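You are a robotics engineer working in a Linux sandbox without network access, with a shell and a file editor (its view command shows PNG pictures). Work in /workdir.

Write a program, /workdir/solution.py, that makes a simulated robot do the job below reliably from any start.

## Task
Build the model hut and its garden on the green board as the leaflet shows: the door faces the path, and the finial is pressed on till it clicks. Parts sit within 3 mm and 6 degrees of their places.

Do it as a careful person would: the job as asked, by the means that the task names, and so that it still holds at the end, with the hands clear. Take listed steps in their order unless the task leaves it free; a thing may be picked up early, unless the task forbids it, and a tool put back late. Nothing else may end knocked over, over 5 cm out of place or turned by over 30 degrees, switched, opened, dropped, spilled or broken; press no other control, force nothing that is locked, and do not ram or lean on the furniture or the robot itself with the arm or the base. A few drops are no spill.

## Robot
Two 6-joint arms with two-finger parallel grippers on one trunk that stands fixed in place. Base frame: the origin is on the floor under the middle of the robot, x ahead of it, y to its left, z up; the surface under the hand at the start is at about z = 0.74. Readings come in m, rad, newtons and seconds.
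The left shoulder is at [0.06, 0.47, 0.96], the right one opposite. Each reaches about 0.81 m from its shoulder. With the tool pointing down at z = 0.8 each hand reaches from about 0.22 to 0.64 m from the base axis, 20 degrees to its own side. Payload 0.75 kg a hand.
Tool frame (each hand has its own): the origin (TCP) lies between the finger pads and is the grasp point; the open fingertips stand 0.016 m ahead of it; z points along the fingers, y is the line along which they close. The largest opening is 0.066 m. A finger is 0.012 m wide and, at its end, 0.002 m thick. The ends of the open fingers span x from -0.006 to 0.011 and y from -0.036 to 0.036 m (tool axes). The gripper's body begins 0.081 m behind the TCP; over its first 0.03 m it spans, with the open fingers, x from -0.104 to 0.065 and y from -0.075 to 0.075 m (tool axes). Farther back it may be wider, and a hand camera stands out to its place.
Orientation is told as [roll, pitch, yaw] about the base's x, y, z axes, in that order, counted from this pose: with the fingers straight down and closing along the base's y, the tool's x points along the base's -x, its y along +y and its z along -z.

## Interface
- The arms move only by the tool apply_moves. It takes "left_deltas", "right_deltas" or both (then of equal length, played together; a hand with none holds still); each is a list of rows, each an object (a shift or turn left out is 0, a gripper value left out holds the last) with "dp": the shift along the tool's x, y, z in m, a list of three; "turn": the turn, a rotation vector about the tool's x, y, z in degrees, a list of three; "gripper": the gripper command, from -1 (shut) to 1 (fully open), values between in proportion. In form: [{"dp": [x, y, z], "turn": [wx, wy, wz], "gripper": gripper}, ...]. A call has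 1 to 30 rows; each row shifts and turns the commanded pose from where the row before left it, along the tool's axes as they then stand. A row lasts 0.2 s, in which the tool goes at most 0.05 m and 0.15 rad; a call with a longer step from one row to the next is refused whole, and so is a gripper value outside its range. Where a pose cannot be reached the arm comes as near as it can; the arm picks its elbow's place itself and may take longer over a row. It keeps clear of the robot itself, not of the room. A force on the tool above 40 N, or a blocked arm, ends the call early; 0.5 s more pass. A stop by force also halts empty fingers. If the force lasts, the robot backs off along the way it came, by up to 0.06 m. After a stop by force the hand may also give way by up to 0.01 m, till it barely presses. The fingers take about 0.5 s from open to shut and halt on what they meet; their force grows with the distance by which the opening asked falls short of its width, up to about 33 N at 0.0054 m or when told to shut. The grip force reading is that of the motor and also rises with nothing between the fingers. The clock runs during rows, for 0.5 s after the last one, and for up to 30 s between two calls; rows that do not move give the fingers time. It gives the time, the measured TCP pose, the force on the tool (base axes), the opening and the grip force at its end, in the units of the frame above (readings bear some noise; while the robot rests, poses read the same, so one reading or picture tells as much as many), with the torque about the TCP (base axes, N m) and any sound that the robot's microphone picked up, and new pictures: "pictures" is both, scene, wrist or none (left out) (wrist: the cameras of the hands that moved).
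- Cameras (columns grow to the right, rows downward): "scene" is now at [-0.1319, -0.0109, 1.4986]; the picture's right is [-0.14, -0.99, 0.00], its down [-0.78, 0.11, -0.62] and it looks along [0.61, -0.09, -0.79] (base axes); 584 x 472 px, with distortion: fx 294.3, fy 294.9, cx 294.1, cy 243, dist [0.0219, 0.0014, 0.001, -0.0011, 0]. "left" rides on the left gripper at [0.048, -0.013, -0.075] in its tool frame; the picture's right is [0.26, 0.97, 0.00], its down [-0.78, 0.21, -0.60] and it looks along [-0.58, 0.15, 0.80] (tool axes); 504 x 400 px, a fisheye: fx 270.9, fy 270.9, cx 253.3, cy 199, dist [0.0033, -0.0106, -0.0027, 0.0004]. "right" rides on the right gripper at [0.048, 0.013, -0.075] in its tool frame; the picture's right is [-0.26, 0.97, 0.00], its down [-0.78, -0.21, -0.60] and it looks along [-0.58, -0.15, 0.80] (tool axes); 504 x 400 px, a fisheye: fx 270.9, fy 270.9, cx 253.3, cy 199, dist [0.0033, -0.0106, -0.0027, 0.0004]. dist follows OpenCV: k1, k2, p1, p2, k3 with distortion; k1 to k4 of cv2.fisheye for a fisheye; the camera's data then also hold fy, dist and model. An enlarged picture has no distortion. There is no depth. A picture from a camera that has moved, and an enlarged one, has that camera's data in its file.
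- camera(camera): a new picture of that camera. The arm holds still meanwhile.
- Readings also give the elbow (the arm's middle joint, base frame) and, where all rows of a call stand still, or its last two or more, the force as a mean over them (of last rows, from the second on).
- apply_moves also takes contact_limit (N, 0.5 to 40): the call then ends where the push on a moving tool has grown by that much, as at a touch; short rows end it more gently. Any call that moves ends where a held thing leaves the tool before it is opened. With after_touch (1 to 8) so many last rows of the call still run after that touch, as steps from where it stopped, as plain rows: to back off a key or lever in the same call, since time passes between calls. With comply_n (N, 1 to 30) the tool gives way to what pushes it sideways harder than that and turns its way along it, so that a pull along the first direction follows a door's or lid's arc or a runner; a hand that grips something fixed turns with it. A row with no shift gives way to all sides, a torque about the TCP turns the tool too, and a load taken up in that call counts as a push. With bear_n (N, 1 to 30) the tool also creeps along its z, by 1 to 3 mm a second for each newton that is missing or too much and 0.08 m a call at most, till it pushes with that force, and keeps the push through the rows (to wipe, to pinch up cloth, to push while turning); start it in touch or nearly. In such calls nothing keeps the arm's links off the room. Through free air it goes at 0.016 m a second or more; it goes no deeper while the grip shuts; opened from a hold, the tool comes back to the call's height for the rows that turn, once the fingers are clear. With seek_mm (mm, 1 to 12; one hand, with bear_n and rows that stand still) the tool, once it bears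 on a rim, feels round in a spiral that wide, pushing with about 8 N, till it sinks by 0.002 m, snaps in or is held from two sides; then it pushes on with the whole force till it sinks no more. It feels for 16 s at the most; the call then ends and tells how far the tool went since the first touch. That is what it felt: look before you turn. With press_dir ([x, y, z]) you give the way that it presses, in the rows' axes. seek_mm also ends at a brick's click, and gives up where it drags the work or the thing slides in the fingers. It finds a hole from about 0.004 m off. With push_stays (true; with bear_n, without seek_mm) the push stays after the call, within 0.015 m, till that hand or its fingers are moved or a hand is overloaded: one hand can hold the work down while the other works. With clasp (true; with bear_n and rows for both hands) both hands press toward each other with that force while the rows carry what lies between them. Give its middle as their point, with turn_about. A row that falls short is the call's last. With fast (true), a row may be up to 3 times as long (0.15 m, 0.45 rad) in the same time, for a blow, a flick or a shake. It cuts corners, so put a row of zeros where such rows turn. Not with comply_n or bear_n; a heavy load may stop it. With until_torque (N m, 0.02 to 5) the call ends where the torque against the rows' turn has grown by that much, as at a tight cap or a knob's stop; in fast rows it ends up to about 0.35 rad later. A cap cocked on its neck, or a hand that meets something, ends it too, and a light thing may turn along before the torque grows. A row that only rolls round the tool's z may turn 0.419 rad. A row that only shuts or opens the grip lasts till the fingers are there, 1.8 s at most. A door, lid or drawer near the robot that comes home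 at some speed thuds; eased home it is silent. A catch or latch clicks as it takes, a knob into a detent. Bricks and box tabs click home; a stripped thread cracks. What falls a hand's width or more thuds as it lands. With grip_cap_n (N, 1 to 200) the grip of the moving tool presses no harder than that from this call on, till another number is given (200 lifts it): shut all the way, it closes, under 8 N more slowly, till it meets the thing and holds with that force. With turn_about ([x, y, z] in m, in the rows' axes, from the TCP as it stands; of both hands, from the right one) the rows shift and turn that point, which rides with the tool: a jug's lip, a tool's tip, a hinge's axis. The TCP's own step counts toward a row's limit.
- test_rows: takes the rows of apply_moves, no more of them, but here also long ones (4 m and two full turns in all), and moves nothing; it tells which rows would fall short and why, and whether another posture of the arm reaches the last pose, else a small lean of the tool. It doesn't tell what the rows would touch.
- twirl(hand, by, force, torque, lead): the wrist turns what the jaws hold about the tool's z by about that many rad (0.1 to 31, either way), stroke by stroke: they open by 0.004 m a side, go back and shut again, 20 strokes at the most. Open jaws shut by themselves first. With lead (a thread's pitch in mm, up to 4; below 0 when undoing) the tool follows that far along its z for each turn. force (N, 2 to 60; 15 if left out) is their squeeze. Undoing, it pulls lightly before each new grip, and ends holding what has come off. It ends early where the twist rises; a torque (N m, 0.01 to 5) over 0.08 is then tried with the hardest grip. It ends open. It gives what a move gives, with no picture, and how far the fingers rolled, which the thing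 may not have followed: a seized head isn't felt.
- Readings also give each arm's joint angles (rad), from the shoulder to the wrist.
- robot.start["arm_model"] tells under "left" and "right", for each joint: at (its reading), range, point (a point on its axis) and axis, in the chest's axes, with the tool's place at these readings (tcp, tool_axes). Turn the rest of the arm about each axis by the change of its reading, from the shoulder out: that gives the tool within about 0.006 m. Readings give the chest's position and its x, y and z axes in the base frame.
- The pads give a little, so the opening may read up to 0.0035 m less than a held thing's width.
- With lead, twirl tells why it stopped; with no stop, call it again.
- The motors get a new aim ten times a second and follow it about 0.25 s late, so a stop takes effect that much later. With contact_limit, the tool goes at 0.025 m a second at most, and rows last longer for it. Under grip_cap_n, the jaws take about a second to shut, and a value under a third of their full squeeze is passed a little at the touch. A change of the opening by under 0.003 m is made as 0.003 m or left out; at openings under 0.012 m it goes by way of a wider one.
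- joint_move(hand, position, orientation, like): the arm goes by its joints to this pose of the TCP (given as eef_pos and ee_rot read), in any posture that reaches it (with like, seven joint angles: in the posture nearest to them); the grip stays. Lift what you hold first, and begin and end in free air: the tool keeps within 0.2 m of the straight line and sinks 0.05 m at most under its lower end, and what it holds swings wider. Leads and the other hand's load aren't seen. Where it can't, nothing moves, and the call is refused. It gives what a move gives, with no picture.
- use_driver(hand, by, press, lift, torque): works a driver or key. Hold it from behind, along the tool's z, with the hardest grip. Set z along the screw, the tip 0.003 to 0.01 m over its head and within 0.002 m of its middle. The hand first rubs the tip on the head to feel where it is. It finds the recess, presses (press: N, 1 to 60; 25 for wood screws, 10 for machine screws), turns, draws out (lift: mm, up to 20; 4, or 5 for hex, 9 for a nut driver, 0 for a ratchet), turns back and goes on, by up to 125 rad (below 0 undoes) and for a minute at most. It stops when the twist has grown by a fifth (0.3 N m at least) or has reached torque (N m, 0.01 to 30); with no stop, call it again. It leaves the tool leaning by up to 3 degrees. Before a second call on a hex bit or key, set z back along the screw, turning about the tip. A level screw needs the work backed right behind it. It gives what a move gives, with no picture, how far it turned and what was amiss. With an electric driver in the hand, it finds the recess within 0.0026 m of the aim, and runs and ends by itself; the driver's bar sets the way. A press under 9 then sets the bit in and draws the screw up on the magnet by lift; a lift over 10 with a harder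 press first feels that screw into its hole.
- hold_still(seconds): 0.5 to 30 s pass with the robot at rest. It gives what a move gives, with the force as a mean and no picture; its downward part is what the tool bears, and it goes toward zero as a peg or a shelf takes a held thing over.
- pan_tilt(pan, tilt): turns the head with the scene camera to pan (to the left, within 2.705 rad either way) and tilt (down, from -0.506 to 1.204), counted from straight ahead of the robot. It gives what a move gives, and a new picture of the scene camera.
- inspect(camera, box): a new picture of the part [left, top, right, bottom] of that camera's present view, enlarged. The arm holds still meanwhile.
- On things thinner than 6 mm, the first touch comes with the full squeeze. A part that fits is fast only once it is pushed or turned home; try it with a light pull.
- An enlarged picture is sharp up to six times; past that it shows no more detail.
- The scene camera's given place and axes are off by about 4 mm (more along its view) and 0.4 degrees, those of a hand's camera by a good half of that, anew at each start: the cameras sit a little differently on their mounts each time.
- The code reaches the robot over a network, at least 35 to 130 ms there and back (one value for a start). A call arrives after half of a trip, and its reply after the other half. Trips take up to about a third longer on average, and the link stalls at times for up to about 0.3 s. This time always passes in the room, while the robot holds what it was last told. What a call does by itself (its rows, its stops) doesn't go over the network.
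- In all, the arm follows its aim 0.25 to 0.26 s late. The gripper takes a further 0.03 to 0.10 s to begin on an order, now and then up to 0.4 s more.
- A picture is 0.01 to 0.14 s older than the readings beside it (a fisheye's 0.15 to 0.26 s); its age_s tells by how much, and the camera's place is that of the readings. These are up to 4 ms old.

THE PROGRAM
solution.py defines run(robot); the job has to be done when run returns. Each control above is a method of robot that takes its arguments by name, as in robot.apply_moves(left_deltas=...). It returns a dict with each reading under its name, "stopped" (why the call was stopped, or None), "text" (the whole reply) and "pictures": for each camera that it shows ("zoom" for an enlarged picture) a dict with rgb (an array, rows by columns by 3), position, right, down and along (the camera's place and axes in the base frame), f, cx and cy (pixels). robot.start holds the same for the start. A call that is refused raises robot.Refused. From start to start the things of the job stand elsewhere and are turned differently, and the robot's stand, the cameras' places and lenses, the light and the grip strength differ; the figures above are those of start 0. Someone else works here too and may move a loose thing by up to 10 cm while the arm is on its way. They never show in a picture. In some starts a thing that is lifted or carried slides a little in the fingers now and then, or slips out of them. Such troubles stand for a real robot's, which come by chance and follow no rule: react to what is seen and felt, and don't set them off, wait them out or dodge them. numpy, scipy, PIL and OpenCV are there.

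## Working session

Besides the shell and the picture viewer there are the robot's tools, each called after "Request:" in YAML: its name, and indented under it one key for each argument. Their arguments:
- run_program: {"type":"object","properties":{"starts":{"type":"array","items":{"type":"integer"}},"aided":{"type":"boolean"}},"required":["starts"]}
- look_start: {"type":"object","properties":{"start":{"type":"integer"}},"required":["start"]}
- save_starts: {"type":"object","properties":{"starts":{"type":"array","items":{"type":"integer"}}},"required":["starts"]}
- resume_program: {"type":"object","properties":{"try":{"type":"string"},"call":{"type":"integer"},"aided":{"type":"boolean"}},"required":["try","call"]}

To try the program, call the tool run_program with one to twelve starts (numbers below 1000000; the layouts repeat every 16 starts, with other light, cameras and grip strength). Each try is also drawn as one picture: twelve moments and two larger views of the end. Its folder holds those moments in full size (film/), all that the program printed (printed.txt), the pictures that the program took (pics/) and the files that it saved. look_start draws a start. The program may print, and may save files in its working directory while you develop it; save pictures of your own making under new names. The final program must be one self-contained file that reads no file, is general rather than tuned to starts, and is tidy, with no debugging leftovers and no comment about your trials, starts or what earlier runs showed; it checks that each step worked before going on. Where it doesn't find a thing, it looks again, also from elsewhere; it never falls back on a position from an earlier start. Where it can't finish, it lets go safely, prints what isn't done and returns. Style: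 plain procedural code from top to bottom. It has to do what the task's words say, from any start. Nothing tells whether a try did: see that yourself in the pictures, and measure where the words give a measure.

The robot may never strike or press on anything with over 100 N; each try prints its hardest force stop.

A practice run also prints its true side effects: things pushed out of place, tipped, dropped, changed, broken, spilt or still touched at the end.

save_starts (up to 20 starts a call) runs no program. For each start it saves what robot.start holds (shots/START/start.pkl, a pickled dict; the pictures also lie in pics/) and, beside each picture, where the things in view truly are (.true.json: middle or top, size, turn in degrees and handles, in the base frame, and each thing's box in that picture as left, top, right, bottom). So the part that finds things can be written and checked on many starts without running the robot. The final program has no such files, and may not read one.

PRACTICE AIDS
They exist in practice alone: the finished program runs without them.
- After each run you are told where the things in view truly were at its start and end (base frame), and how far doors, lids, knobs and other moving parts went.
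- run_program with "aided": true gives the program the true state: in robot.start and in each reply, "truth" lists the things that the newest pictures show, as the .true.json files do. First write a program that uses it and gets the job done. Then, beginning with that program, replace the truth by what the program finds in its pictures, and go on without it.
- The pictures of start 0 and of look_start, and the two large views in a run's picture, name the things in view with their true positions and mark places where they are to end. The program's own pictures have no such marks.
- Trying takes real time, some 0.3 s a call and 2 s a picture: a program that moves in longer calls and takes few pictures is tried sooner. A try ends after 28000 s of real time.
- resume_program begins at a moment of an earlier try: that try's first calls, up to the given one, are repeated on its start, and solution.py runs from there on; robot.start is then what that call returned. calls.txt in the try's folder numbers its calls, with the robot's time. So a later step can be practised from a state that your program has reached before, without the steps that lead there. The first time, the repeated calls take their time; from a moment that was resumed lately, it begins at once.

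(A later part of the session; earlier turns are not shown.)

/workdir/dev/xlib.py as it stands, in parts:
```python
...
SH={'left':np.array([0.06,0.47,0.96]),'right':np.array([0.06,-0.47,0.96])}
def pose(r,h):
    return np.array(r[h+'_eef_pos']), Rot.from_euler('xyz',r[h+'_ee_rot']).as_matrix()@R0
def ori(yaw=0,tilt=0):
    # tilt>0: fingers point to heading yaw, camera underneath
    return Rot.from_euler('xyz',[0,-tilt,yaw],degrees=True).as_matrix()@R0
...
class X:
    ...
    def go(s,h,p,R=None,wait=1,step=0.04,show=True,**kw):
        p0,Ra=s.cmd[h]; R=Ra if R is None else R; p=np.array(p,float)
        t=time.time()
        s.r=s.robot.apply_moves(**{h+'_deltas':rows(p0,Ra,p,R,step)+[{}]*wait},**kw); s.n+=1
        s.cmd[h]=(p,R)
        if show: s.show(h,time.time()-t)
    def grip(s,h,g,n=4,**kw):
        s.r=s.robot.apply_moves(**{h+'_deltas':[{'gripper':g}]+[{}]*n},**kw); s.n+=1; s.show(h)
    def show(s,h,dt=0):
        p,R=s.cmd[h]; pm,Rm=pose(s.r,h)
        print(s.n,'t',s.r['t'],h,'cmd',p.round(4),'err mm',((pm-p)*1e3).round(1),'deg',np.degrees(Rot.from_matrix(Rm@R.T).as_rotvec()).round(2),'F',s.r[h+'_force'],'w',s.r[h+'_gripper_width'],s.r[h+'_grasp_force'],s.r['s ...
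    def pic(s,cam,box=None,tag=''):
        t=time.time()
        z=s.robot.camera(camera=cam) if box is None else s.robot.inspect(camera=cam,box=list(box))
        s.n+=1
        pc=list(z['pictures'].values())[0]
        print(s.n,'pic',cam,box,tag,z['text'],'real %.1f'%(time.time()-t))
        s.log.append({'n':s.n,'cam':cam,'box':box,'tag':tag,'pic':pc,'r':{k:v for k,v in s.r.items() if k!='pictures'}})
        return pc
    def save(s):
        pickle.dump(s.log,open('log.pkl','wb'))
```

View /workdir/dev/m.png

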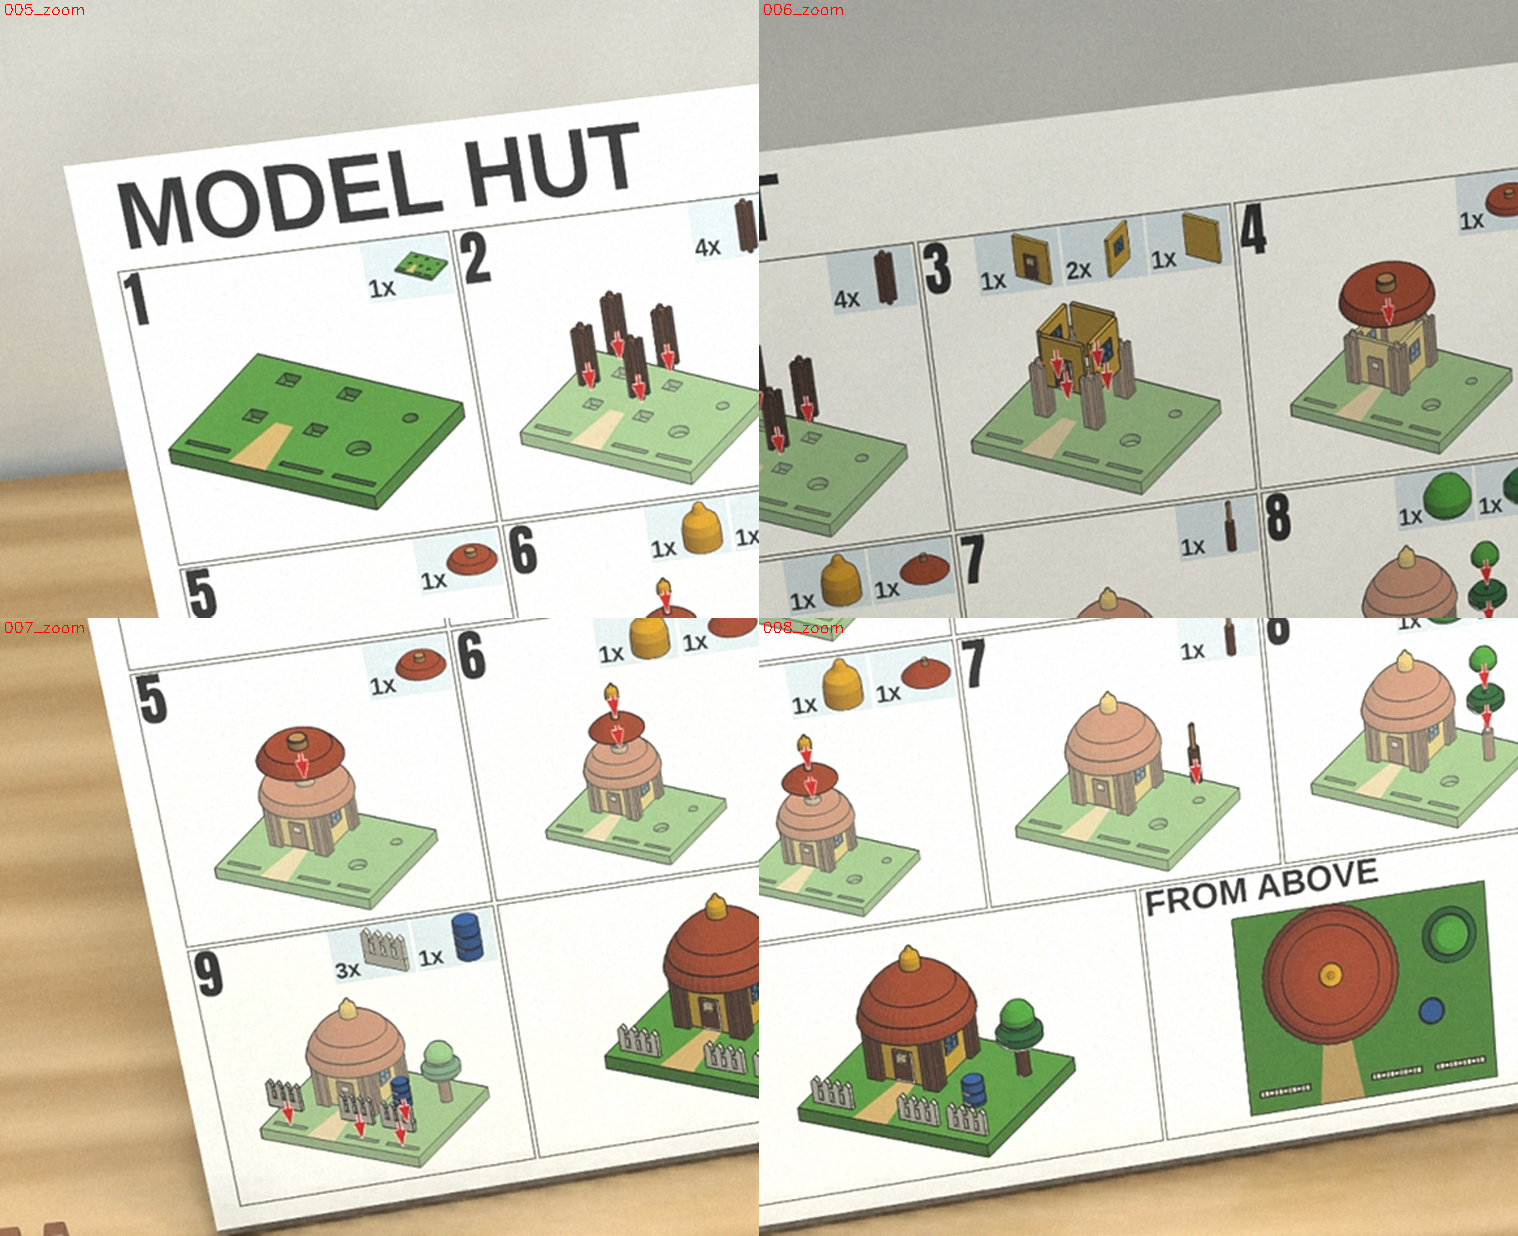

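```bash
cd /workdir; ls runs/003_start0/pics | tr '\n' ' ' | cut -c1-600; cat > dev/lt.py <<'E'
import sys,cv2,numpy as np,pickle
def tile(ims,cols,sc,out):
    ims=[cv2.resize(im,None,fx=sc,fy=sc,interpolation=cv2.INTER_CUBIC if sc>1 else cv2.INTER_AREA) if sc!=1 else im for im in ims]
    H=max(i.shape[0] for i in ims);W=max(i.shape[1] for i in ims)
    ims=[cv2.copyMakeBorder(i,0,H-i.shape[0],0,W-i.shape[1],cv2.BORDER_CONSTANT) for i in ims]
    while len(ims)%cols: ims.append(np.zeros_like(ims[0]))
    cv2.imwrite(out,np.vstack([np.hstack(ims[i:i+cols]) for i in range(0,len(ims),cols)]))
if __name__=='__main__':
    L={e['n']:e for e in pickle.load(open(sys.argv[1],'rb')) if 'pic' in e}
    ims=[]
    for n in sys.argv[4:]:
        im=L[int(n)]['pic']['rgb'][:,:,::-1].copy(); cv2.putText(im,n,(3,14),0,0.5,(0,0,255),1); ims.append(im)
    tile(ims,int(sys.argv[2]),float(sys.argv[3]),'/workdir/dev/m.png')
E
python3 dev/lt.py runs/003_start0/log.pkl 3 1 5 6 8 11 12 14 17 18 20; python3 -c "
import pickle
L=pickle.load(open('runs/003_start0/log.pkl','rb'))
for e in L[1:3]: print({k:(v if k!='rgb' else v.shape) for k,v in e['pic'].items()})"
```

```text
000_left.json 000_left.png 000_right.json 000_right.png 000_scene.json 000_scene.png 003_zoom.json 003_zoom.png 006_right.json 006_right.png 007_zoom.json 007_zoom.png 009_right.json 009_right.png 010_zoom.json 010_zoom.png 012_right.json 012_right.png 013_zoom.json 013_zoom.png 016_right.json 016_right.png 017_zoom.json 017_zoom.png 019_right.json 019_right.png 020_zoom.json 020_zoom.png 022_right.json 022_right.png 023_zoom.json 023_zoom.png 026_right.json 026_right.png 027_zoom.json 027_zoom.png 029_right.json 029_right.png 031_right.json 031_right.png 033_right.json 033_right.png 036_right
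{'position': array([ 0.3731, -0.0581,  0.9613]), 'right': array([0.2543, 0.9672, 0.0022]), 'down': array([ 0.7766, -0.2055,  0.5955]), 'along': array([ 0.5764, -0.1497, -0.8034]), 'f': 270.9, 'cx': 253.3, 'cy': 199.0, 'fy': 270.9, 'dist': array([ 0.0033, -0.0106, -0.0027,  0.0004]), 'model': 'fisheye', 'age_s': 0.156, 'rgb': (400, 504, 3)}
{'position': array([ 0.3731, -0.058 ,  0.9613]), 'right': array([0.2543, 0.9672, 0.0022]), 'down': array([ 0.7766, -0.2055,  0.5955]), 'along': array([ 0.5765, -0.1497, -0.8033]), 'f': 229.0, 'cx': 254.6, 'cy': 250.0, 'age_s': 0.169, 'rgb': (504, 504, 3)}
```

View /workdir/dev/m.png

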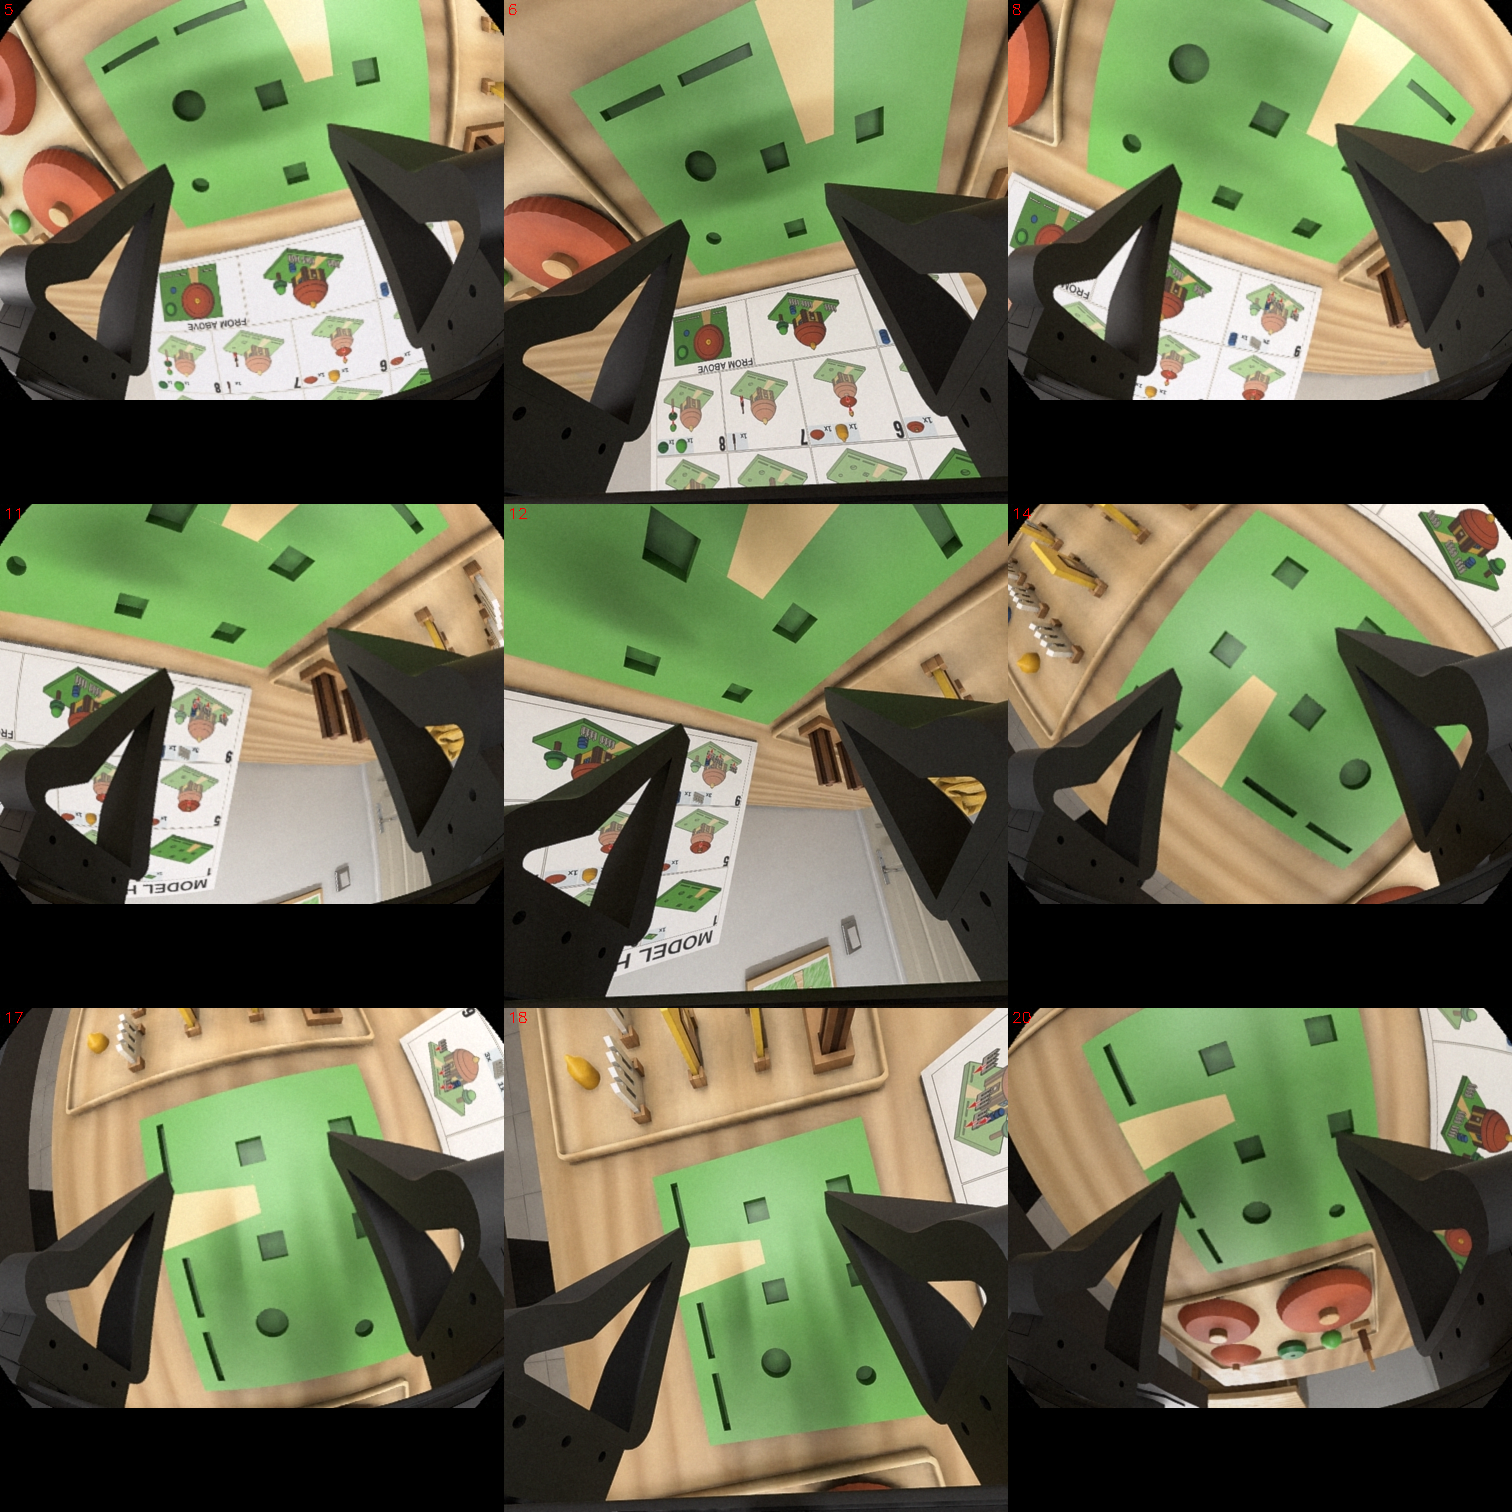

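```bash
cd /workdir; cat >> dev/xlib.py <<'E'
def proj(pc,P):
    d=np.asarray(P,float)-pc['position']; x,y,z=d@pc['right'],d@pc['down'],d@pc['along']
    if pc.get('model')=='fisheye':
        r=np.hypot(x,y); th=np.arctan2(r,z); k=pc['dist']; td=th*(1+k[0]*th**2+k[1]*th**4+k[2]*th**6+k[3]*th**8)
        return np.array([pc['cx']+pc['f']*td*x/r,pc['cy']+pc['f']*td*y/r])
    return np.array([pc['cx']+pc['f']*x/z,pc['cy']+pc['f']*y/z])
def around(pc,P,w,h=None):
    u,v=proj(pc,P); h=h or w; H,W=pc['rgb'].shape[:2]
    return [int(max(0,u-w/2)),int(max(0,v-h/2)),int(min(W,u+w/2)),int(min(H,v+h/2))]
E
cat > dev/e3.py <<'E'
def run(robot):
    x=X(robot)
    sc=robot.start['pictures']['scene']
    x.go('left',[0.3,0.5,1.1],ori(),show=0)
    x.go('right',[0.3,-0.5,1.1],ori(),show=0)
    for P in [[0.52,0.31,0.785],[0.52,0.2,0.785],[0.42,0.31,0.78],[0.42,0.2,0.78],[0.3,0.31,0.76],[0.3,0.2,0.76],[0.476,-0.301,0.765],[0.312,-0.317,0.76],[0.296,-0.456,0.76],[0.48,-0.44,0.78]]:
        x.pic('scene',around(sc,P,80,64),'part')
    for P in [[0.49,0.02,0.76],[0.39,0.02,0.76],[0.49,-0.11,0.76],[0.39,-0.11,0.76]]:
        x.pic('scene',around(sc,P,80,64),'board')
    for p,y,t,Ps in [([0.49,0.19,0.88],180,-35,[[0.52,0.165,0.824],[0.455,0.2,0.8]]),([0.40,0.2,0.87],90,-20,[[0.39,0.2,0.78],[0.455,0.2,0.78]]),([0.33,0.2,0.85],90,-20,[[0.325,0.175,0.76],[0.27,0.2,0.76]]),([0.33,0.22,0.84],0,10,[[0.325,0.175,0.76],[0.39,0.2,0.78]]),([0.30,0.26,0.83],0,0,[[0.27,0.2,0.76],[0.27,0.31,0.76],[0.325,0.255,0.76]]),([0.47,0.31,0.87],0,15,[[0.52,0.285,0.78],[0.455,0.31,0.78]])]:
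        x.go('left',np.array(p)+[0,0,0.08],ori(y,t),wait=0,show=0)
        x.go('left',p,wait=2)
        pc=x.pic('left',None,'ltray')
        x.pic('left',[100,20,400,260],'ltray')
        for P in Ps: x.pic('left',around(pc,P,130),'ltray')
        x.go('left',np.array(p)+[0,0,0.08],wait=0,show=0)
    x.go('left',[0.3,0.3,1.05],ori(),show=0)
    for p,y,t,Ps in [([0.46,-0.44,0.87],0,0,[[0.406,-0.452,0.76],[0.482,-0.441,0.76],[0.538,-0.434,0.79]]),([0.42,-0.40,0.83],-60,25,[[0.406,-0.452,0.76],[0.482,-0.441,0.76]]),([0.36,-0.36,0.83],0,30,[[0.476,-0.301,0.765],[0.538,-0.434,0.79]]),([0.36,-0.36,0.83],-110,20,[[0.296,-0.456,0.76]]),([0.33,-0.38,0.83],100,25,[[0.312,-0.317,0.76]])]:
        x.go('right',np.array(p)+[0,0,0.1],ori(y,t),wait=0,show=0)
        x.go('right',p,wait=2)
        pc=x.pic('right',None,'rtray')
        for P in Ps: x.pic('right',around(pc,P,170),'rtray')
        x.go('right',np.array(p)+[0,0,0.1],wait=0,show=0)
    # the gripper
    for y in [0,90]:
        x.go('right',[0.33,-0.1,0.95],ori(y,-0),wait=2)
        x.pic('scene',around(sc,[0.33,-0.1,1.03],130,105),'grip')
    x.go('right',[0.33,-0.1,0.95],ori(0,0),wait=2)
    x.go('left',[0.33,0.12,1.0],ori(-90,55),wait=2)
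    pc=x.pic('left',None,'grip')
    x.pic('left',around(pc,[0.33,-0.1,1.03],230),'grip')
    x.pic('left',around(pc,[0.33,-0.1,0.97],90),'grip')
    x.go('right',[0.33,-0.1,0.95],ori(90,0),wait=2)
    x.pic('left',around(pc,[0.33,-0.1,1.03],230),'grip')
    x.pic('left',around(pc,[0.33,-0.1,0.97],120),'grip')
    for g in [1,0.5,0,-0.5,-0.8,-1]:
        x.grip('right',g)
        x.pic('right',None,'fing'); x.pic('right',[140,80,370,260],'fing')
    x.pic('left',around(pc,[0.33,-0.1,0.97],120),'grip')
    x.save()
E
cat dev/xlib.py dev/e3.py > solution.py
```

```text
(no output)
```

Request:
run_program:
  starts: [0]

```text
start 0: the program crashed; ended at 22 s after 35 calls; force stops 0; side effects: none; picture: runs/004_start0/film.png
truly, at the start (base frame, m): green garden board middle [0.44, -0.047, 0.75], turned -86.0 degrees; grooved corner post middle [0.52, 0.345, 0.784], turned -90.0 degrees; grooved corner post middle [0.52, 0.285, 0.784], turned -90.0 degrees; grooved corner post middle [0.52, 0.225, 0.784], turned -90.0 degrees; grooved corner post middle [0.52, 0.165, 0.784], turned -90.0 degrees; plain wall panel middle [0.455, 0.2, 0.779], turned -90.0 degrees; window wall panel middle [0.39, 0.31, 0.779], turned -90.0 degrees; window wall panel middle [0.455, 0.31, 0.779], turned -90.0 degrees; door wall panel middle [0.39, 0.2, 0.779], turned -90.0 degrees; large roof tier middle [0.476, -0.301, 0.765], turned -83.0 degrees; medium roof tier middle [0.312, -0.317, 0.761], turned -83.0 degrees; small roof tier middle [0.296, -0.456, 0.763], turned -83.0 degrees; tree trunk middle [0.538, -0.434, 0.791], turned -83.0 degrees; wide tree crown middle [0.406, -0.452, 0.756], turned -83.0 degrees; small tree crown middle [0.482, -0.441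, 0.758], turned -83.0 degrees; rain barrel middle [0.27, 0.31, 0.765], turned -90.0 degrees
truly, at the end (base frame, m): green garden board middle [0.44, -0.047, 0.75], turned -86.0 degrees; grooved corner post middle [0.52, 0.345, 0.784], turned -90.0 degrees; grooved corner post middle [0.52, 0.285, 0.784], turned -90.0 degrees; grooved corner post middle [0.52, 0.225, 0.784], turned -90.0 degrees; grooved corner post middle [0.52, 0.165, 0.784], turned -90.0 degrees; plain wall panel middle [0.455, 0.2, 0.779], turned -90.0 degrees; window wall panel middle [0.39, 0.31, 0.779], turned -90.0 degrees; window wall panel middle [0.455, 0.31, 0.779], turned -90.0 degrees; door wall panel middle [0.39, 0.2, 0.779], turned -90.0 degrees; large roof tier middle [0.476, -0.301, 0.765], turned -83.0 degrees; medium roof tier middle [0.312, -0.317, 0.761], turned -83.0 degrees; small roof tier middle [0.296, -0.456, 0.763], turned -83.0 degrees; tree trunk middle [0.538, -0.434, 0.791], turned -83.0 degrees; wide tree crown middle [0.406, -0.452, 0.756], turned -83.0 degrees; small tree crown middle [0.482, -0.441, 0.758], turned -83.0 degrees; rain barrel middle [0.27, 0.31, 0.765], turned -90.0 degrees
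ic scene [355, 186, 435, 250] part 7.34 times; it has an f, cx and cy of its own real 0.4
13 pic scene [217, 203, 297, 267] board 7.31 times; it has an f, cx and cy of its own real 0.4
14 pic scene [219, 228, 299, 292] board 7.32 times; it has an f, cx and cy of its own real 0.4
15 pic scene [256, 198, 336, 262] board 7.31 times; it has an f, cx and cy of its own real 0.4
16 pic scene [261, 223, 341, 287] board 7.30 times; it has an f, cx and cy of its own real 0.5
18 t 12.3 left cmd [0.49 0.19 0.88] err mm [-34.1  79.3  37.1] deg [ 10.79  -0.6  -37.19] F [1.9, -1.8, 6.1] w 0.066 0.2 None real 0.6
19 pic left None ltray taken real 0.7
20 pic left [100, 20, 400, 260] ltray 1.23 times; it has an f, cx and cy of its own real 0.6
21 pic left [281, 0, 411, 115] ltray 2.45 times; it has an f, cx and cy of its own real 0.5
22 pic left [273, 82, 403, 212] ltray 3.13 times; it has an f, cx and cy of its own real 0.5
25 t 18.2 left cmd [0.4  0.2  0.87] err mm [ -9.2 134.4  43.3] deg [ 10.61  -0.59 -37.11] F [1.5, -0.9, 4.3] w 0.066 0.0 None real 0.6
26 pic left None ltray taken real 0.7
27 pic left [100, 20, 400, 260] ltray 1.23 times; it has an f, cx and cy of its own real 0.5
28 pic left [106, 0, 236, 33] ltray 2.63 times; it has an f, cx and cy of its own real 0.5
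29 pic left [34, 0, 164, 74] ltray 1.65 times; it has an f, cx and cy of its own real 0.5
32 t 21.8 left cmd [0.33 0.2  0.85] err mm [  4.7 179.5  48.5] deg [ 10.86  -0.81 -37.3 ] F [2.2, -1.3, 5.0] w 0.066 0.0 None real 0.4
33 pic left None ltray taken real 0.6
34 pic left [100, 20, 400, 260] ltray 1.23 times; it has an f, cx and cy of its own real 0.7
Traceback (most recent call last):
  File "solution.py", line 65, in run
    for P in Ps: x.pic('left',around(pc,P,130),'ltray')
                 ~~~~~^^^^^^^^^^^^^^^^^^^^^^^^^^^^^^^^^
  File "solution.py", line 34, in pic
    z=s.robot.camera(camera=cam) if box is None else s.robot.inspect(camera=cam,box=list(box))
                                                     ~~~~~~~~~~~~~~~^^^^^^^^^^^^^^^^^^^^^^^^^^
Refused: -22 is not a number from 0 to 400
```

```bash
cd /workdir; cat >> dev/xlib.py <<'E'
CT=np.array([[0,0,1.],[0,1,0],[-1,0,0]])
L1=np.hypot(0.05955,0.3);OFF=np.arctan2(0.05955,0.3);L2=0.3;L3=0.1998
def rx(a): c,s=np.cos(a),np.sin(a); return np.array([[1,0,0],[0,c,-s],[0,s,c]])
def ry(a): c,s=np.cos(a),np.sin(a); return np.array([[c,0,s],[0,1,0],[-s,0,c]])
def rz(a): c,s=np.cos(a),np.sin(a); return np.array([[c,-s,0],[s,c,0],[0,0,1]])
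def fk(h,a):
    Rf=rz(a[0])@ry(a[1]+a[2])
    w=SH[h]+rz(a[0])@ry(a[1]+OFF)@[0,0,L1]+Rf[:,0]*L2
    R=Rf@rx(a[3])@ry(a[4])@rx(a[5])@CT
    return w+R[:,2]*L3,R
def ik(h,p,R):
    w=p-R[:,2]*L3-SH[h]; a1=np.arctan2(w[1],w[0]); r=np.hypot(w[0],w[1]); D=np.hypot(r,w[2])
    if D>L1+L2: return None
    up=np.arctan2(r,w[2])-np.arccos((L1**2+D**2-L2**2)/(2*L1*D))
    a2=up-OFF; fore=np.arctan2(L1*np.cos(up)-w[2],r-L1*np.sin(up))
    M=(rz(a1)@ry(fore)).T@R@CT.T
    return np.array([a1,a2,fore-a2,np.arctan2(M[1,0],-M[2,0]),np.arccos(M[0,0]),np.arctan2(M[0,1],M[0,2])])
def angles(r,h):
    q=r[h+'_joint angles']; s=-1 if h=='left' else 1
    return np.array([s*q[0],q[1],q[3]-np.pi/2,s*q[4],q[5],s*q[6]])
def jrows(h,a0,a1):
    for n in range(1,200):
        P=[fk(h,a0+(a1-a0)*i/n) for i in range(n+1)]
        out=[(P[i][1].T@(P[i+1][0]-P[i][0]),Rot.from_matrix(P[i][1].T@P[i+1][1]).as_rotvec()) for i in range(n)]
        if max(np.linalg.norm(o[0]) for o in out)<0.045 and max(np.linalg.norm(o[1]) for o in out)<0.14: break
    return [{'dp':list(d),'turn':list(np.degrees(w))} for d,w in out]
def jgo(s,h,p,R=None,wait=1,show=True,a=None,**kw):
    a0=ik(h,*s.cmd[h])
    if a is None:
        R=s.cmd[h][1] if R is None else R
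        a=ik(h,np.array(p,float),R)
        if a is None or abs(a[5])>3.0 or a[1]>1.2 or a[4]>2.15: print('unreachable',h,p,a); return False
    rw=jrows(h,a0,a)+[{}]*wait
    while rw:
        s.r=s.robot.apply_moves(**{h+'_deltas':rw[:30]},**kw); s.n+=1; rw=rw[30:]
    s.cmd[h]=fk(h,a)
    s.log.append({'n':s.n,'h':h,'c':a.copy(),'r':{k:v for k,v in s.r.items() if k!='pictures'}})
    if show: s.show(h)
    return True
X.go=jgo
E
sed -i 's/return \[int(max(0,u-w\/2))/u=np.clip(u,20,W-20);v=np.clip(v,20,H-20)\n    return [int(max(0,u-w\/2))/' dev/xlib.py
python3 - <<'E'
import sys; sys.path.insert(0,'/workdir/dev')
from xlib import *
L=pickle.load(open('/workdir/runs/003_start0/log.pkl','rb'))
for e in L[:16:2]:
    for h in ['right']:
        a=angles(e['r'],h); p,R=fk(h,a); pm,Rm=pose(e['r'],h)
        print(((p-pm)*1e3).round(1),np.degrees(Rot.from_matrix(R@Rm.T).as_rotvec()).round(2),((ik(h,pm,Rm)-a)*1e3).round(1),e['r']['chest position'])
for s in range(4):
    r=pickle.load(open(f'/workdir/shots/{s}/start.pkl','rb'));h='left'
    a=angles(r,h); p,R=fk(h,a); pm,Rm=pose(r,h)
    print(((p-pm)*1e3).round(1),np.degrees(Rot.from_matrix(R@Rm.T).as_rotvec()).round(2),((ik(h,pm,Rm)-a)*1e3).round(1))
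print([e['r']['text'] for e in L if e['n']==23][0][-400:])
E
sed -i 's/(\[0.49,0.19,0.88\],180,-35/([0.49,0.19,0.88],-180,-35/' dev/e3.py; cat dev/xlib.py dev/e3.py > solution.py
```

```text
[-0.1 -0.4 -0.1] [-0.01  0.06 -0.02] [ 1.5 -0.2 -0.1  0.2 -0.7  1.1] [-0.0002, -0.0, 0.9599]
[ 0.5 -0.4  0.3] [ 0.01 -0.05 -0.09] [ 0.9  0.8 -0.6  0.6  0.5 -0.8] [-0.0002, -0.0, 0.9599]
[ 0.3 -0.5 -0.2] [-0.01  0.04  0.03] [ 1.2 -0.  -0.7 -0.4  0.   1.9] [-0.0002, -0.0, 0.9599]
[ 0.4 -0.6 -0.7] [-0.05 -0.02  0.02] [ 1.1 -0.6 -1.5  0.2  1.7  1.6] [-0.0002, -0.0, 0.9599]
[ 0.6  0.2 -0.3] [ 0.06 -0.05  0.03] [ 0.8 -1.7  1.7 -1.   1.3  1.9] [-0.0002, -0.0, 0.9599]
[-0.3 -0.2 -0.3] [0.04 0.05 0.11] [ 0.6 -0.3 -0.9 -2.4 -1.1  3.6] [-0.0002, -0.0, 0.9599]
[-0.4  0.5 -0.3] [0.08 0.05 0.17] [-0.5  0.2 -1.3 -1.6  1.6  2.3] [-0.0002, -0.0, 0.9599]
[-0.2  0.1 -0.1] [0.01 0.04 0.05] [-0.2  1.2 -2.8 -0.5  1.1  0.8] [-0.0002, -0.0, 0.9599]
[-0.4 -0.2 -0.1] [ 0.    0.08 -0.06] [ 0.4 -0.3  0.3  1.2 -0.7 -0.6]
[-0.3 -0.   0.4] [ 0.08 -0.02  0.  ] [ 1.1  0.4  0.8 -1.4 -1.6  1. ]
[-0.2  0.3 -0.2] [-0.02  0.07  0.03] [-1.   0.3 -0.9  1.  -0.2 -0.7]
[-0.   0.   0.2] [-0.06  0.06  0.01] [-0.7  0.3  0.2  1.6 -0.4 -0.6]
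9, 0.0, 0.281, 0.232, 1.979, 1.134]
right_elbow: [0.2609, -0.261, 1.058]
right hand out of reach, approached as far as the arm can: row 11 (row 11: the arm is stretched; short by 0.004 m and 0.07 rad)
right joints allow a turn about the tool's z of: [1.92, -4.189]
chest position: [-0.0002, -0.0, 0.9599]
chest axes: [[1.0, 0.0, 0.0], [0.0, 1.0, 0.0], [0.0, 0.0, 1.0]]
head pan, tilt: [-0.145, 0.906]
```

Request:
run_program:
  starts: [0]

```text
start 0: the program ran to its end; ended at 107 s after 121 calls; force stops 0; side effects: none; picture: runs/005_start0/film.png
truly, at the start (base frame, m): green garden board middle [0.44, -0.047, 0.75], turned -86.0 degrees; grooved corner post middle [0.52, 0.345, 0.784], turned -90.0 degrees; grooved corner post middle [0.52, 0.285, 0.784], turned -90.0 degrees; grooved corner post middle [0.52, 0.225, 0.784], turned -90.0 degrees; grooved corner post middle [0.52, 0.165, 0.784], turned -90.0 degrees; plain wall panel middle [0.455, 0.2, 0.779], turned -90.0 degrees; window wall panel middle [0.39, 0.31, 0.779], turned -90.0 degrees; window wall panel middle [0.455, 0.31, 0.779], turned -90.0 degrees; door wall panel middle [0.39, 0.2, 0.779], turned -90.0 degrees; large roof tier middle [0.476, -0.301, 0.765], turned -83.0 degrees; medium roof tier middle [0.312, -0.317, 0.761], turned -83.0 degrees; small roof tier middle [0.296, -0.456, 0.763], turned -83.0 degrees; tree trunk middle [0.538, -0.434, 0.791], turned -83.0 degrees; wide tree crown middle [0.406, -0.452, 0.756], turned -83.0 degrees; small tree crown middle [0.482, -0.441, 0.758], turned -83.0 degrees; rain barrel middle [0.27, 0.31, 0.765], turned -90.0 degrees
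truly, at the end (base frame, m): green garden board middle [0.44, -0.047, 0.75], turned -86.0 degrees; grooved corner post middle [0.52, 0.345, 0.784], turned -90.0 degrees; grooved corner post middle [0.52, 0.225, 0.784], turned -90.0 degrees; grooved corner post middle [0.52, 0.165, 0.784], turned -90.0 degrees; plain wall panel middle [0.455, 0.2, 0.779], turned -90.0 degrees; window wall panel middle [0.39, 0.31, 0.779], turned -90.0 degrees; window wall panel middle [0.455, 0.31, 0.779], turned -90.0 degrees; door wall panel middle [0.39, 0.2, 0.779], turned -90.0 degrees; large roof tier middle [0.476, -0.301, 0.765], turned -83.0 degrees; medium roof tier middle [0.312, -0.317, 0.761], turned -83.0 degrees; small roof tier middle [0.296, -0.456, 0.763], turned -83.0 degrees; tree trunk middle [0.538, -0.434, 0.791], turned -83.0 degrees; wide tree crown middle [0.406, -0.452, 0.756], turned -83.0 degrees; small tree crown middle [0.482, -0.441, 0.758], turned -83.0 degrees; rain barrel middle [0.27, 0.31, 0.765], turned -90.0 degrees; picket fence middle [0.325, 0.338, 0.765], turned -90.0 degrees
as an f, cx and cy of its own real 0.5
95 t 87.2 right cmd [ 0.33 -0.1   0.95] err mm [1.  0.2 1.4] deg [ 0.11 -0.06 -0.11] F [-2.8, -5.4, 0.0] w 0.066 0.1 None real 0.0
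96 t 92.0 left cmd [0.33 0.12 1.  ] err mm [-0.1 -0.3  4.7] deg [-0.52 -0.36 -0.18] F [1.0, -0.8, 4.9] w 0.066 0.1 None real 0.0
97 pic left None grip taken real 0.7
98 pic left [106, 90, 336, 320] grip 1.83 times; it has an f, cx and cy of its own real 0.5
99 pic left [187, 108, 277, 198] grip 5.28 times; it has an f, cx and cy of its own real 0.5
100 t 95.6 right cmd [ 0.33 -0.1   0.95] err mm [0.9 0.3 1.1] deg [ 0.06 -0.   -0.39] F [-0.1, 0.1, 0.9] w 0.066 0.1 None real 0.0
101 pic left [106, 90, 336, 320] grip 1.83 times; it has an f, cx and cy of its own real 0.8
102 pic left [172, 93, 292, 213] grip 3.88 times; it has an f, cx and cy of its own real 0.5
103 t 97.3 right cmd [ 0.33 -0.1   0.95] err mm [0.8 0.3 1. ] deg [ 0.06 -0.   -0.39] F [-0.7, 0.7, 1.0] w 0.066 0.0 None real 0.0
104 pic right None fing taken real 0.7
105 pic right [140, 80, 370, 260] fing 1.91 times; it has an f, cx and cy of its own real 0.6
106 t 99.3 right cmd [ 0.33 -0.1   0.95] err mm [0.9 0.6 0.7] deg [0.11 0.   0.01] F [0.6, 1.2, 1.9] w 0.05 0.0 None real 0.0
107 pic right None fing taken real 0.7
108 pic right [140, 80, 370, 260] fing 1.91 times; it has an f, cx and cy of its own real 0.6
109 t 101.2 right cmd [ 0.33 -0.1   0.95] err mm [1.  0.6 0.6] deg [0.11 0.   0.01] F [-0.8, -1.4, 1.9] w 0.033 0.0 None real 0.0
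110 pic right None fing taken real 0.8
111 pic right [140, 80, 370, 260] fing 1.91 times; it has an f, cx and cy of its own real 0.6
112 t 103.1 right cmd [ 0.33 -0.1   0.95] err mm [1.  0.6 0.4] deg [0.11 0.   0.01] F [0.3, -0.1, 1.1] w 0.017 0.1 None real 0.0
113 pic right None fing taken real 0.7
114 pic right [140, 80, 370, 260] fing 1.91 times; it has an f, cx and cy of its own real 0.6
115 t 105.0 right cmd [ 0.33 -0.1   0.95] err mm [1.  0.6 0.3] deg [0.11 0.   0.01] F [0.0, 0.4, 2.5] w 0.006 0.0 None real 0.0
116 pic right None fing taken real 0.7
117 pic right [140, 80, 370, 260] fing 1.91 times; it has an f, cx and cy of its own real 0.5
118 t 107.0 right cmd [ 0.33 -0.1   0.95] err mm [0.9 0.6 0.2] deg [0.11 0.   0.01] F [0.6, 0.1, 2.2] w 0.0 25.6 None real 0.0
119 pic right None fing taken real 0.8
120 pic right [140, 80, 370, 260] fing 1.91 times; it has an f, cx and cy of its own real 0.5
121 pic left [172, 93, 292, 213] grip 3.88 times; it has an f, cx and cy of its own real 0.5
```

```bash
cd /workdir; grep -v "^[0-9]* pic" runs/005_start0/printed.txt | head -20; python3 -c "
import pickle
L=pickle.load(open('runs/005_start0/log.pkl','rb'))
print([(e['n'],e['tag'],e['cam'][0],'z' if e['box'] else '') for e in L if 'pic' in e])"
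```

```text
18 t 14.2 left cmd [0.49 0.19 0.88] err mm [ 2.8 -2.4  5. ] deg [-0.51 -0.18  0.36] F [0.6, -2.2, 4.9] w 0.066 0.0 None real 0.0
26 t 25.1 left cmd [0.4  0.2  0.87] err mm [ 0.  -1.9  5.4] deg [-0.69 -0.43 -0.23] F [1.9, -2.0, 5.4] w 0.066 0.0 None real 0.0
33 t 28.8 left cmd [0.33 0.2  0.85] err mm [ 0.7 -2.3  5.6] deg [-0.8  -0.27 -0.4 ] F [1.6, -0.4, 5.7] w 0.066 0.0 None real 0.0
40 t 34.4 left cmd [0.33 0.22 0.84] err mm [ 1.  -3.2  3.7] deg [-0.9  -0.37  0.12] F [0.5, -1.2, 5.0] w 0.066 0.0 None real 0.0
47 t 38.0 left cmd [0.3  0.26 0.83] err mm [ 1.8 -4.9  5.3] deg [-0.8  -0.57  0.05] F [1.7, -2.8, 5.7] w 0.066 0.1 None real 0.0
55 t 42.3 left cmd [0.47 0.31 0.87] err mm [-1.2 -2.6  4.4] deg [-0.89 -0.18 -0.24] F [1.7, -0.2, 6.1] w 0.066 0.1 None real 0.0
63 t 48.6 right cmd [ 0.46 -0.44  0.87] err mm [0.6 1.9 2.5] deg [ 0.92 -0.23  0.12] F [1.7, -1.2, 4.6] w 0.066 0.0 None real 0.0
70 t 54.0 right cmd [ 0.42 -0.4   0.83] err mm [0.3 3.5 4.1] deg [ 0.83 -0.37 -0.28] F [-0.4, -0.4, 4.6] w 0.066 0.1 None real 0.0
76 t 59.1 right cmd [ 0.36 -0.36  0.83] err mm [2.2 2.8 3.5] deg [ 1.03 -0.66 -0.08] F [0.7, 1.6, 3.7] w 0.066 0.0 None real 0.0
82 t 65.7 right cmd [ 0.36 -0.36  0.83] err mm [2.  3.8 3.7] deg [ 0.88 -0.61 -0.2 ] F [1.8, 0.4, 5.2] w 0.066 0.0 None real 0.0
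87 t 75.1 right cmd [ 0.33 -0.38  0.83] err mm [1.7 3.2 4.3] deg [ 0.99 -0.45  0.2 ] F [0.2, 0.3, 4.3] w 0.066 0.1 None real 0.0
91 t 80.3 right cmd [ 0.33 -0.1   0.95] err mm [-1.7  0.6  0.9] deg [ 0.29  0.11 -0.  ] F [-8.9, -10.7, -1.7] w 0.066 0.1 None real 0.0
93 t 83.8 right cmd [ 0.33 -0.1   0.95] err mm [0.9 0.2 1.5] deg [ 0.17 -0.11  0.13] F [-1.5, -1.5, 0.9] w 0.066 0.0 None real 0.0
95 t 87.2 right cmd [ 0.33 -0.1   0.95] err mm [1.  0.2 1.4] deg [ 0.11 -0.06 -0.11] F [-2.8, -5.4, 0.0] w 0.066 0.1 None real 0.0
96 t 92.0 left cmd [0.33 0.12 1.  ] err mm [-0.1 -0.3  4.7] deg [-0.52 -0.36 -0.18] F [1.0, -0.8, 4.9] w 0.066 0.1 None real 0.0
100 t 95.6 right cmd [ 0.33 -0.1   0.95] err mm [0.9 0.3 1.1] deg [ 0.06 -0.   -0.39] F [-0.1, 0.1, 0.9] w 0.066 0.1 None real 0.0
103 t 97.3 right cmd [ 0.33 -0.1   0.95] err mm [0.8 0.3 1. ] deg [ 0.06 -0.   -0.39] F [-0.7, 0.7, 1.0] w 0.066 0.0 None real 0.0
106 t 99.3 right cmd [ 0.33 -0.1   0.95] err mm [0.9 0.6 0.7] deg [0.11 0.   0.01] F [0.6, 1.2, 1.9] w 0.05 0.0 None real 0.0
109 t 101.2 right cmd [ 0.33 -0.1   0.95] err mm [1.  0.6 0.6] deg [0.11 0.   0.01] F [-0.8, -1.4, 1.9] w 0.033 0.0 None real 0.0
112 t 103.1 right cmd [ 0.33 -0.1   0.95] err mm [1.  0.6 0.4] deg [0.11 0.   0.01] F [0.3, -0.1, 1.1] w 0.017 0.1 None real 0.0
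[(3, 'part', 's', 'z'), (4, 'part', 's', 'z'), (5, 'part', 's', 'z'), (6, 'part', 's', 'z'), (7, 'part', 's', 'z'), (8, 'part', 's', 'z'), (9, 'part', 's', 'z'), (10, 'part', 's', 'z'), (11, 'part', 's', 'z'), (12, 'part', 's', 'z'), (13, 'board', 's', 'z'), (14, 'board', 's', 'z'), (15, 'board', 's', 'z'), (16, 'board', 's', 'z'), (19, 'ltray', 'l', ''), (20, 'ltray', 'l', 'z'), (21, 'ltray', 'l', 'z'), (22, 'ltray', 'l', 'z'), (27, 'ltray', 'l', ''), (28, 'ltray', 'l', 'z'), (29, 'ltray', 'l', 'z'), (30, 'ltray', 'l', 'z'), (34, 'ltray', 'l', ''), (35, 'ltray', 'l', 'z'), (36, 'ltray', 'l', 'z'), (37, 'ltray', 'l', 'z'), (41, 'ltray', 'l', ''), (42, 'ltray', 'l', 'z'), (43, 'ltray', 'l', 'z'), (44, 'ltray', 'l', 'z'), (48, 'ltray', 'l', ''), (49, 'ltray', 'l', 'z'), (50, 'ltray', 'l', 'z'), (51, 'ltray', 'l', 'z'), (52, 'ltray', 'l', 'z'), (56, 'ltray', 'l', ''), (57, 'ltray', 'l', 'z'), (58, 'ltray', 'l', 'z'), (59, 'ltray', 'l', 'z'), (64, 'rtray', 'r', ''), (65, 'rtray', 'r', 'z'), (66, 'rtray', 'r', 'z'), (67, 'rtray', 'r', 'z'), (71, 'rtray', 'r', ''), (72, 'rtray', 'r', 'z'), (73, 'rtray', 'r', 'z'), (77, 'rtray', 'r', ''), (78, 'rtray', 'r', 'z'), (79, 'rtray', 'r', 'z'), (83, 'rtray', 'r', ''), (84, 'rtray', 'r', 'z'), (88, 'rtray', 'r', ''), (89, 'rtray', 'r', 'z'), (92, 'grip', 's', 'z'), (94, 'grip', 's', 'z'), (97, 'grip', 'l', ''), (98, 'grip', 'l', 'z'), (99, 'grip', 'l', 'z'), (101, 'grip', 'l', 'z'), (102, 'grip', 'l', 'z'), (104, 'fing', 'r', ''), (105, 'fing', 'r', 'z'), (107, 'fing', 'r', ''), (108, 'fing', 'r', 'z'), (110, 'fing', 'r', ''), (111, 'fing', 'r', 'z'), (113, 'fing', 'r', ''), (114, 'fing', 'r', 'z'), (116, 'fing', 'r', ''), (117, 'fing', 'r', 'z'), (119, 'fing', 'r', ''), (120, 'fing', 'r', 'z'), (121, 'grip', 'l', 'z')]
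```

```bash
cd /workdir; python3 dev/lt.py runs/005_start0/log.pkl 4 0.95 20 21 29 30 36 37 43 44 50 51 58 59; cp dev/m.png dev/m2.png;  python3 dev/lt.py runs/005_start0/log.pkl 4 0.95 65 66 67 72 73 78 84 89 92 94 98 101
```

```text
(no output)
```

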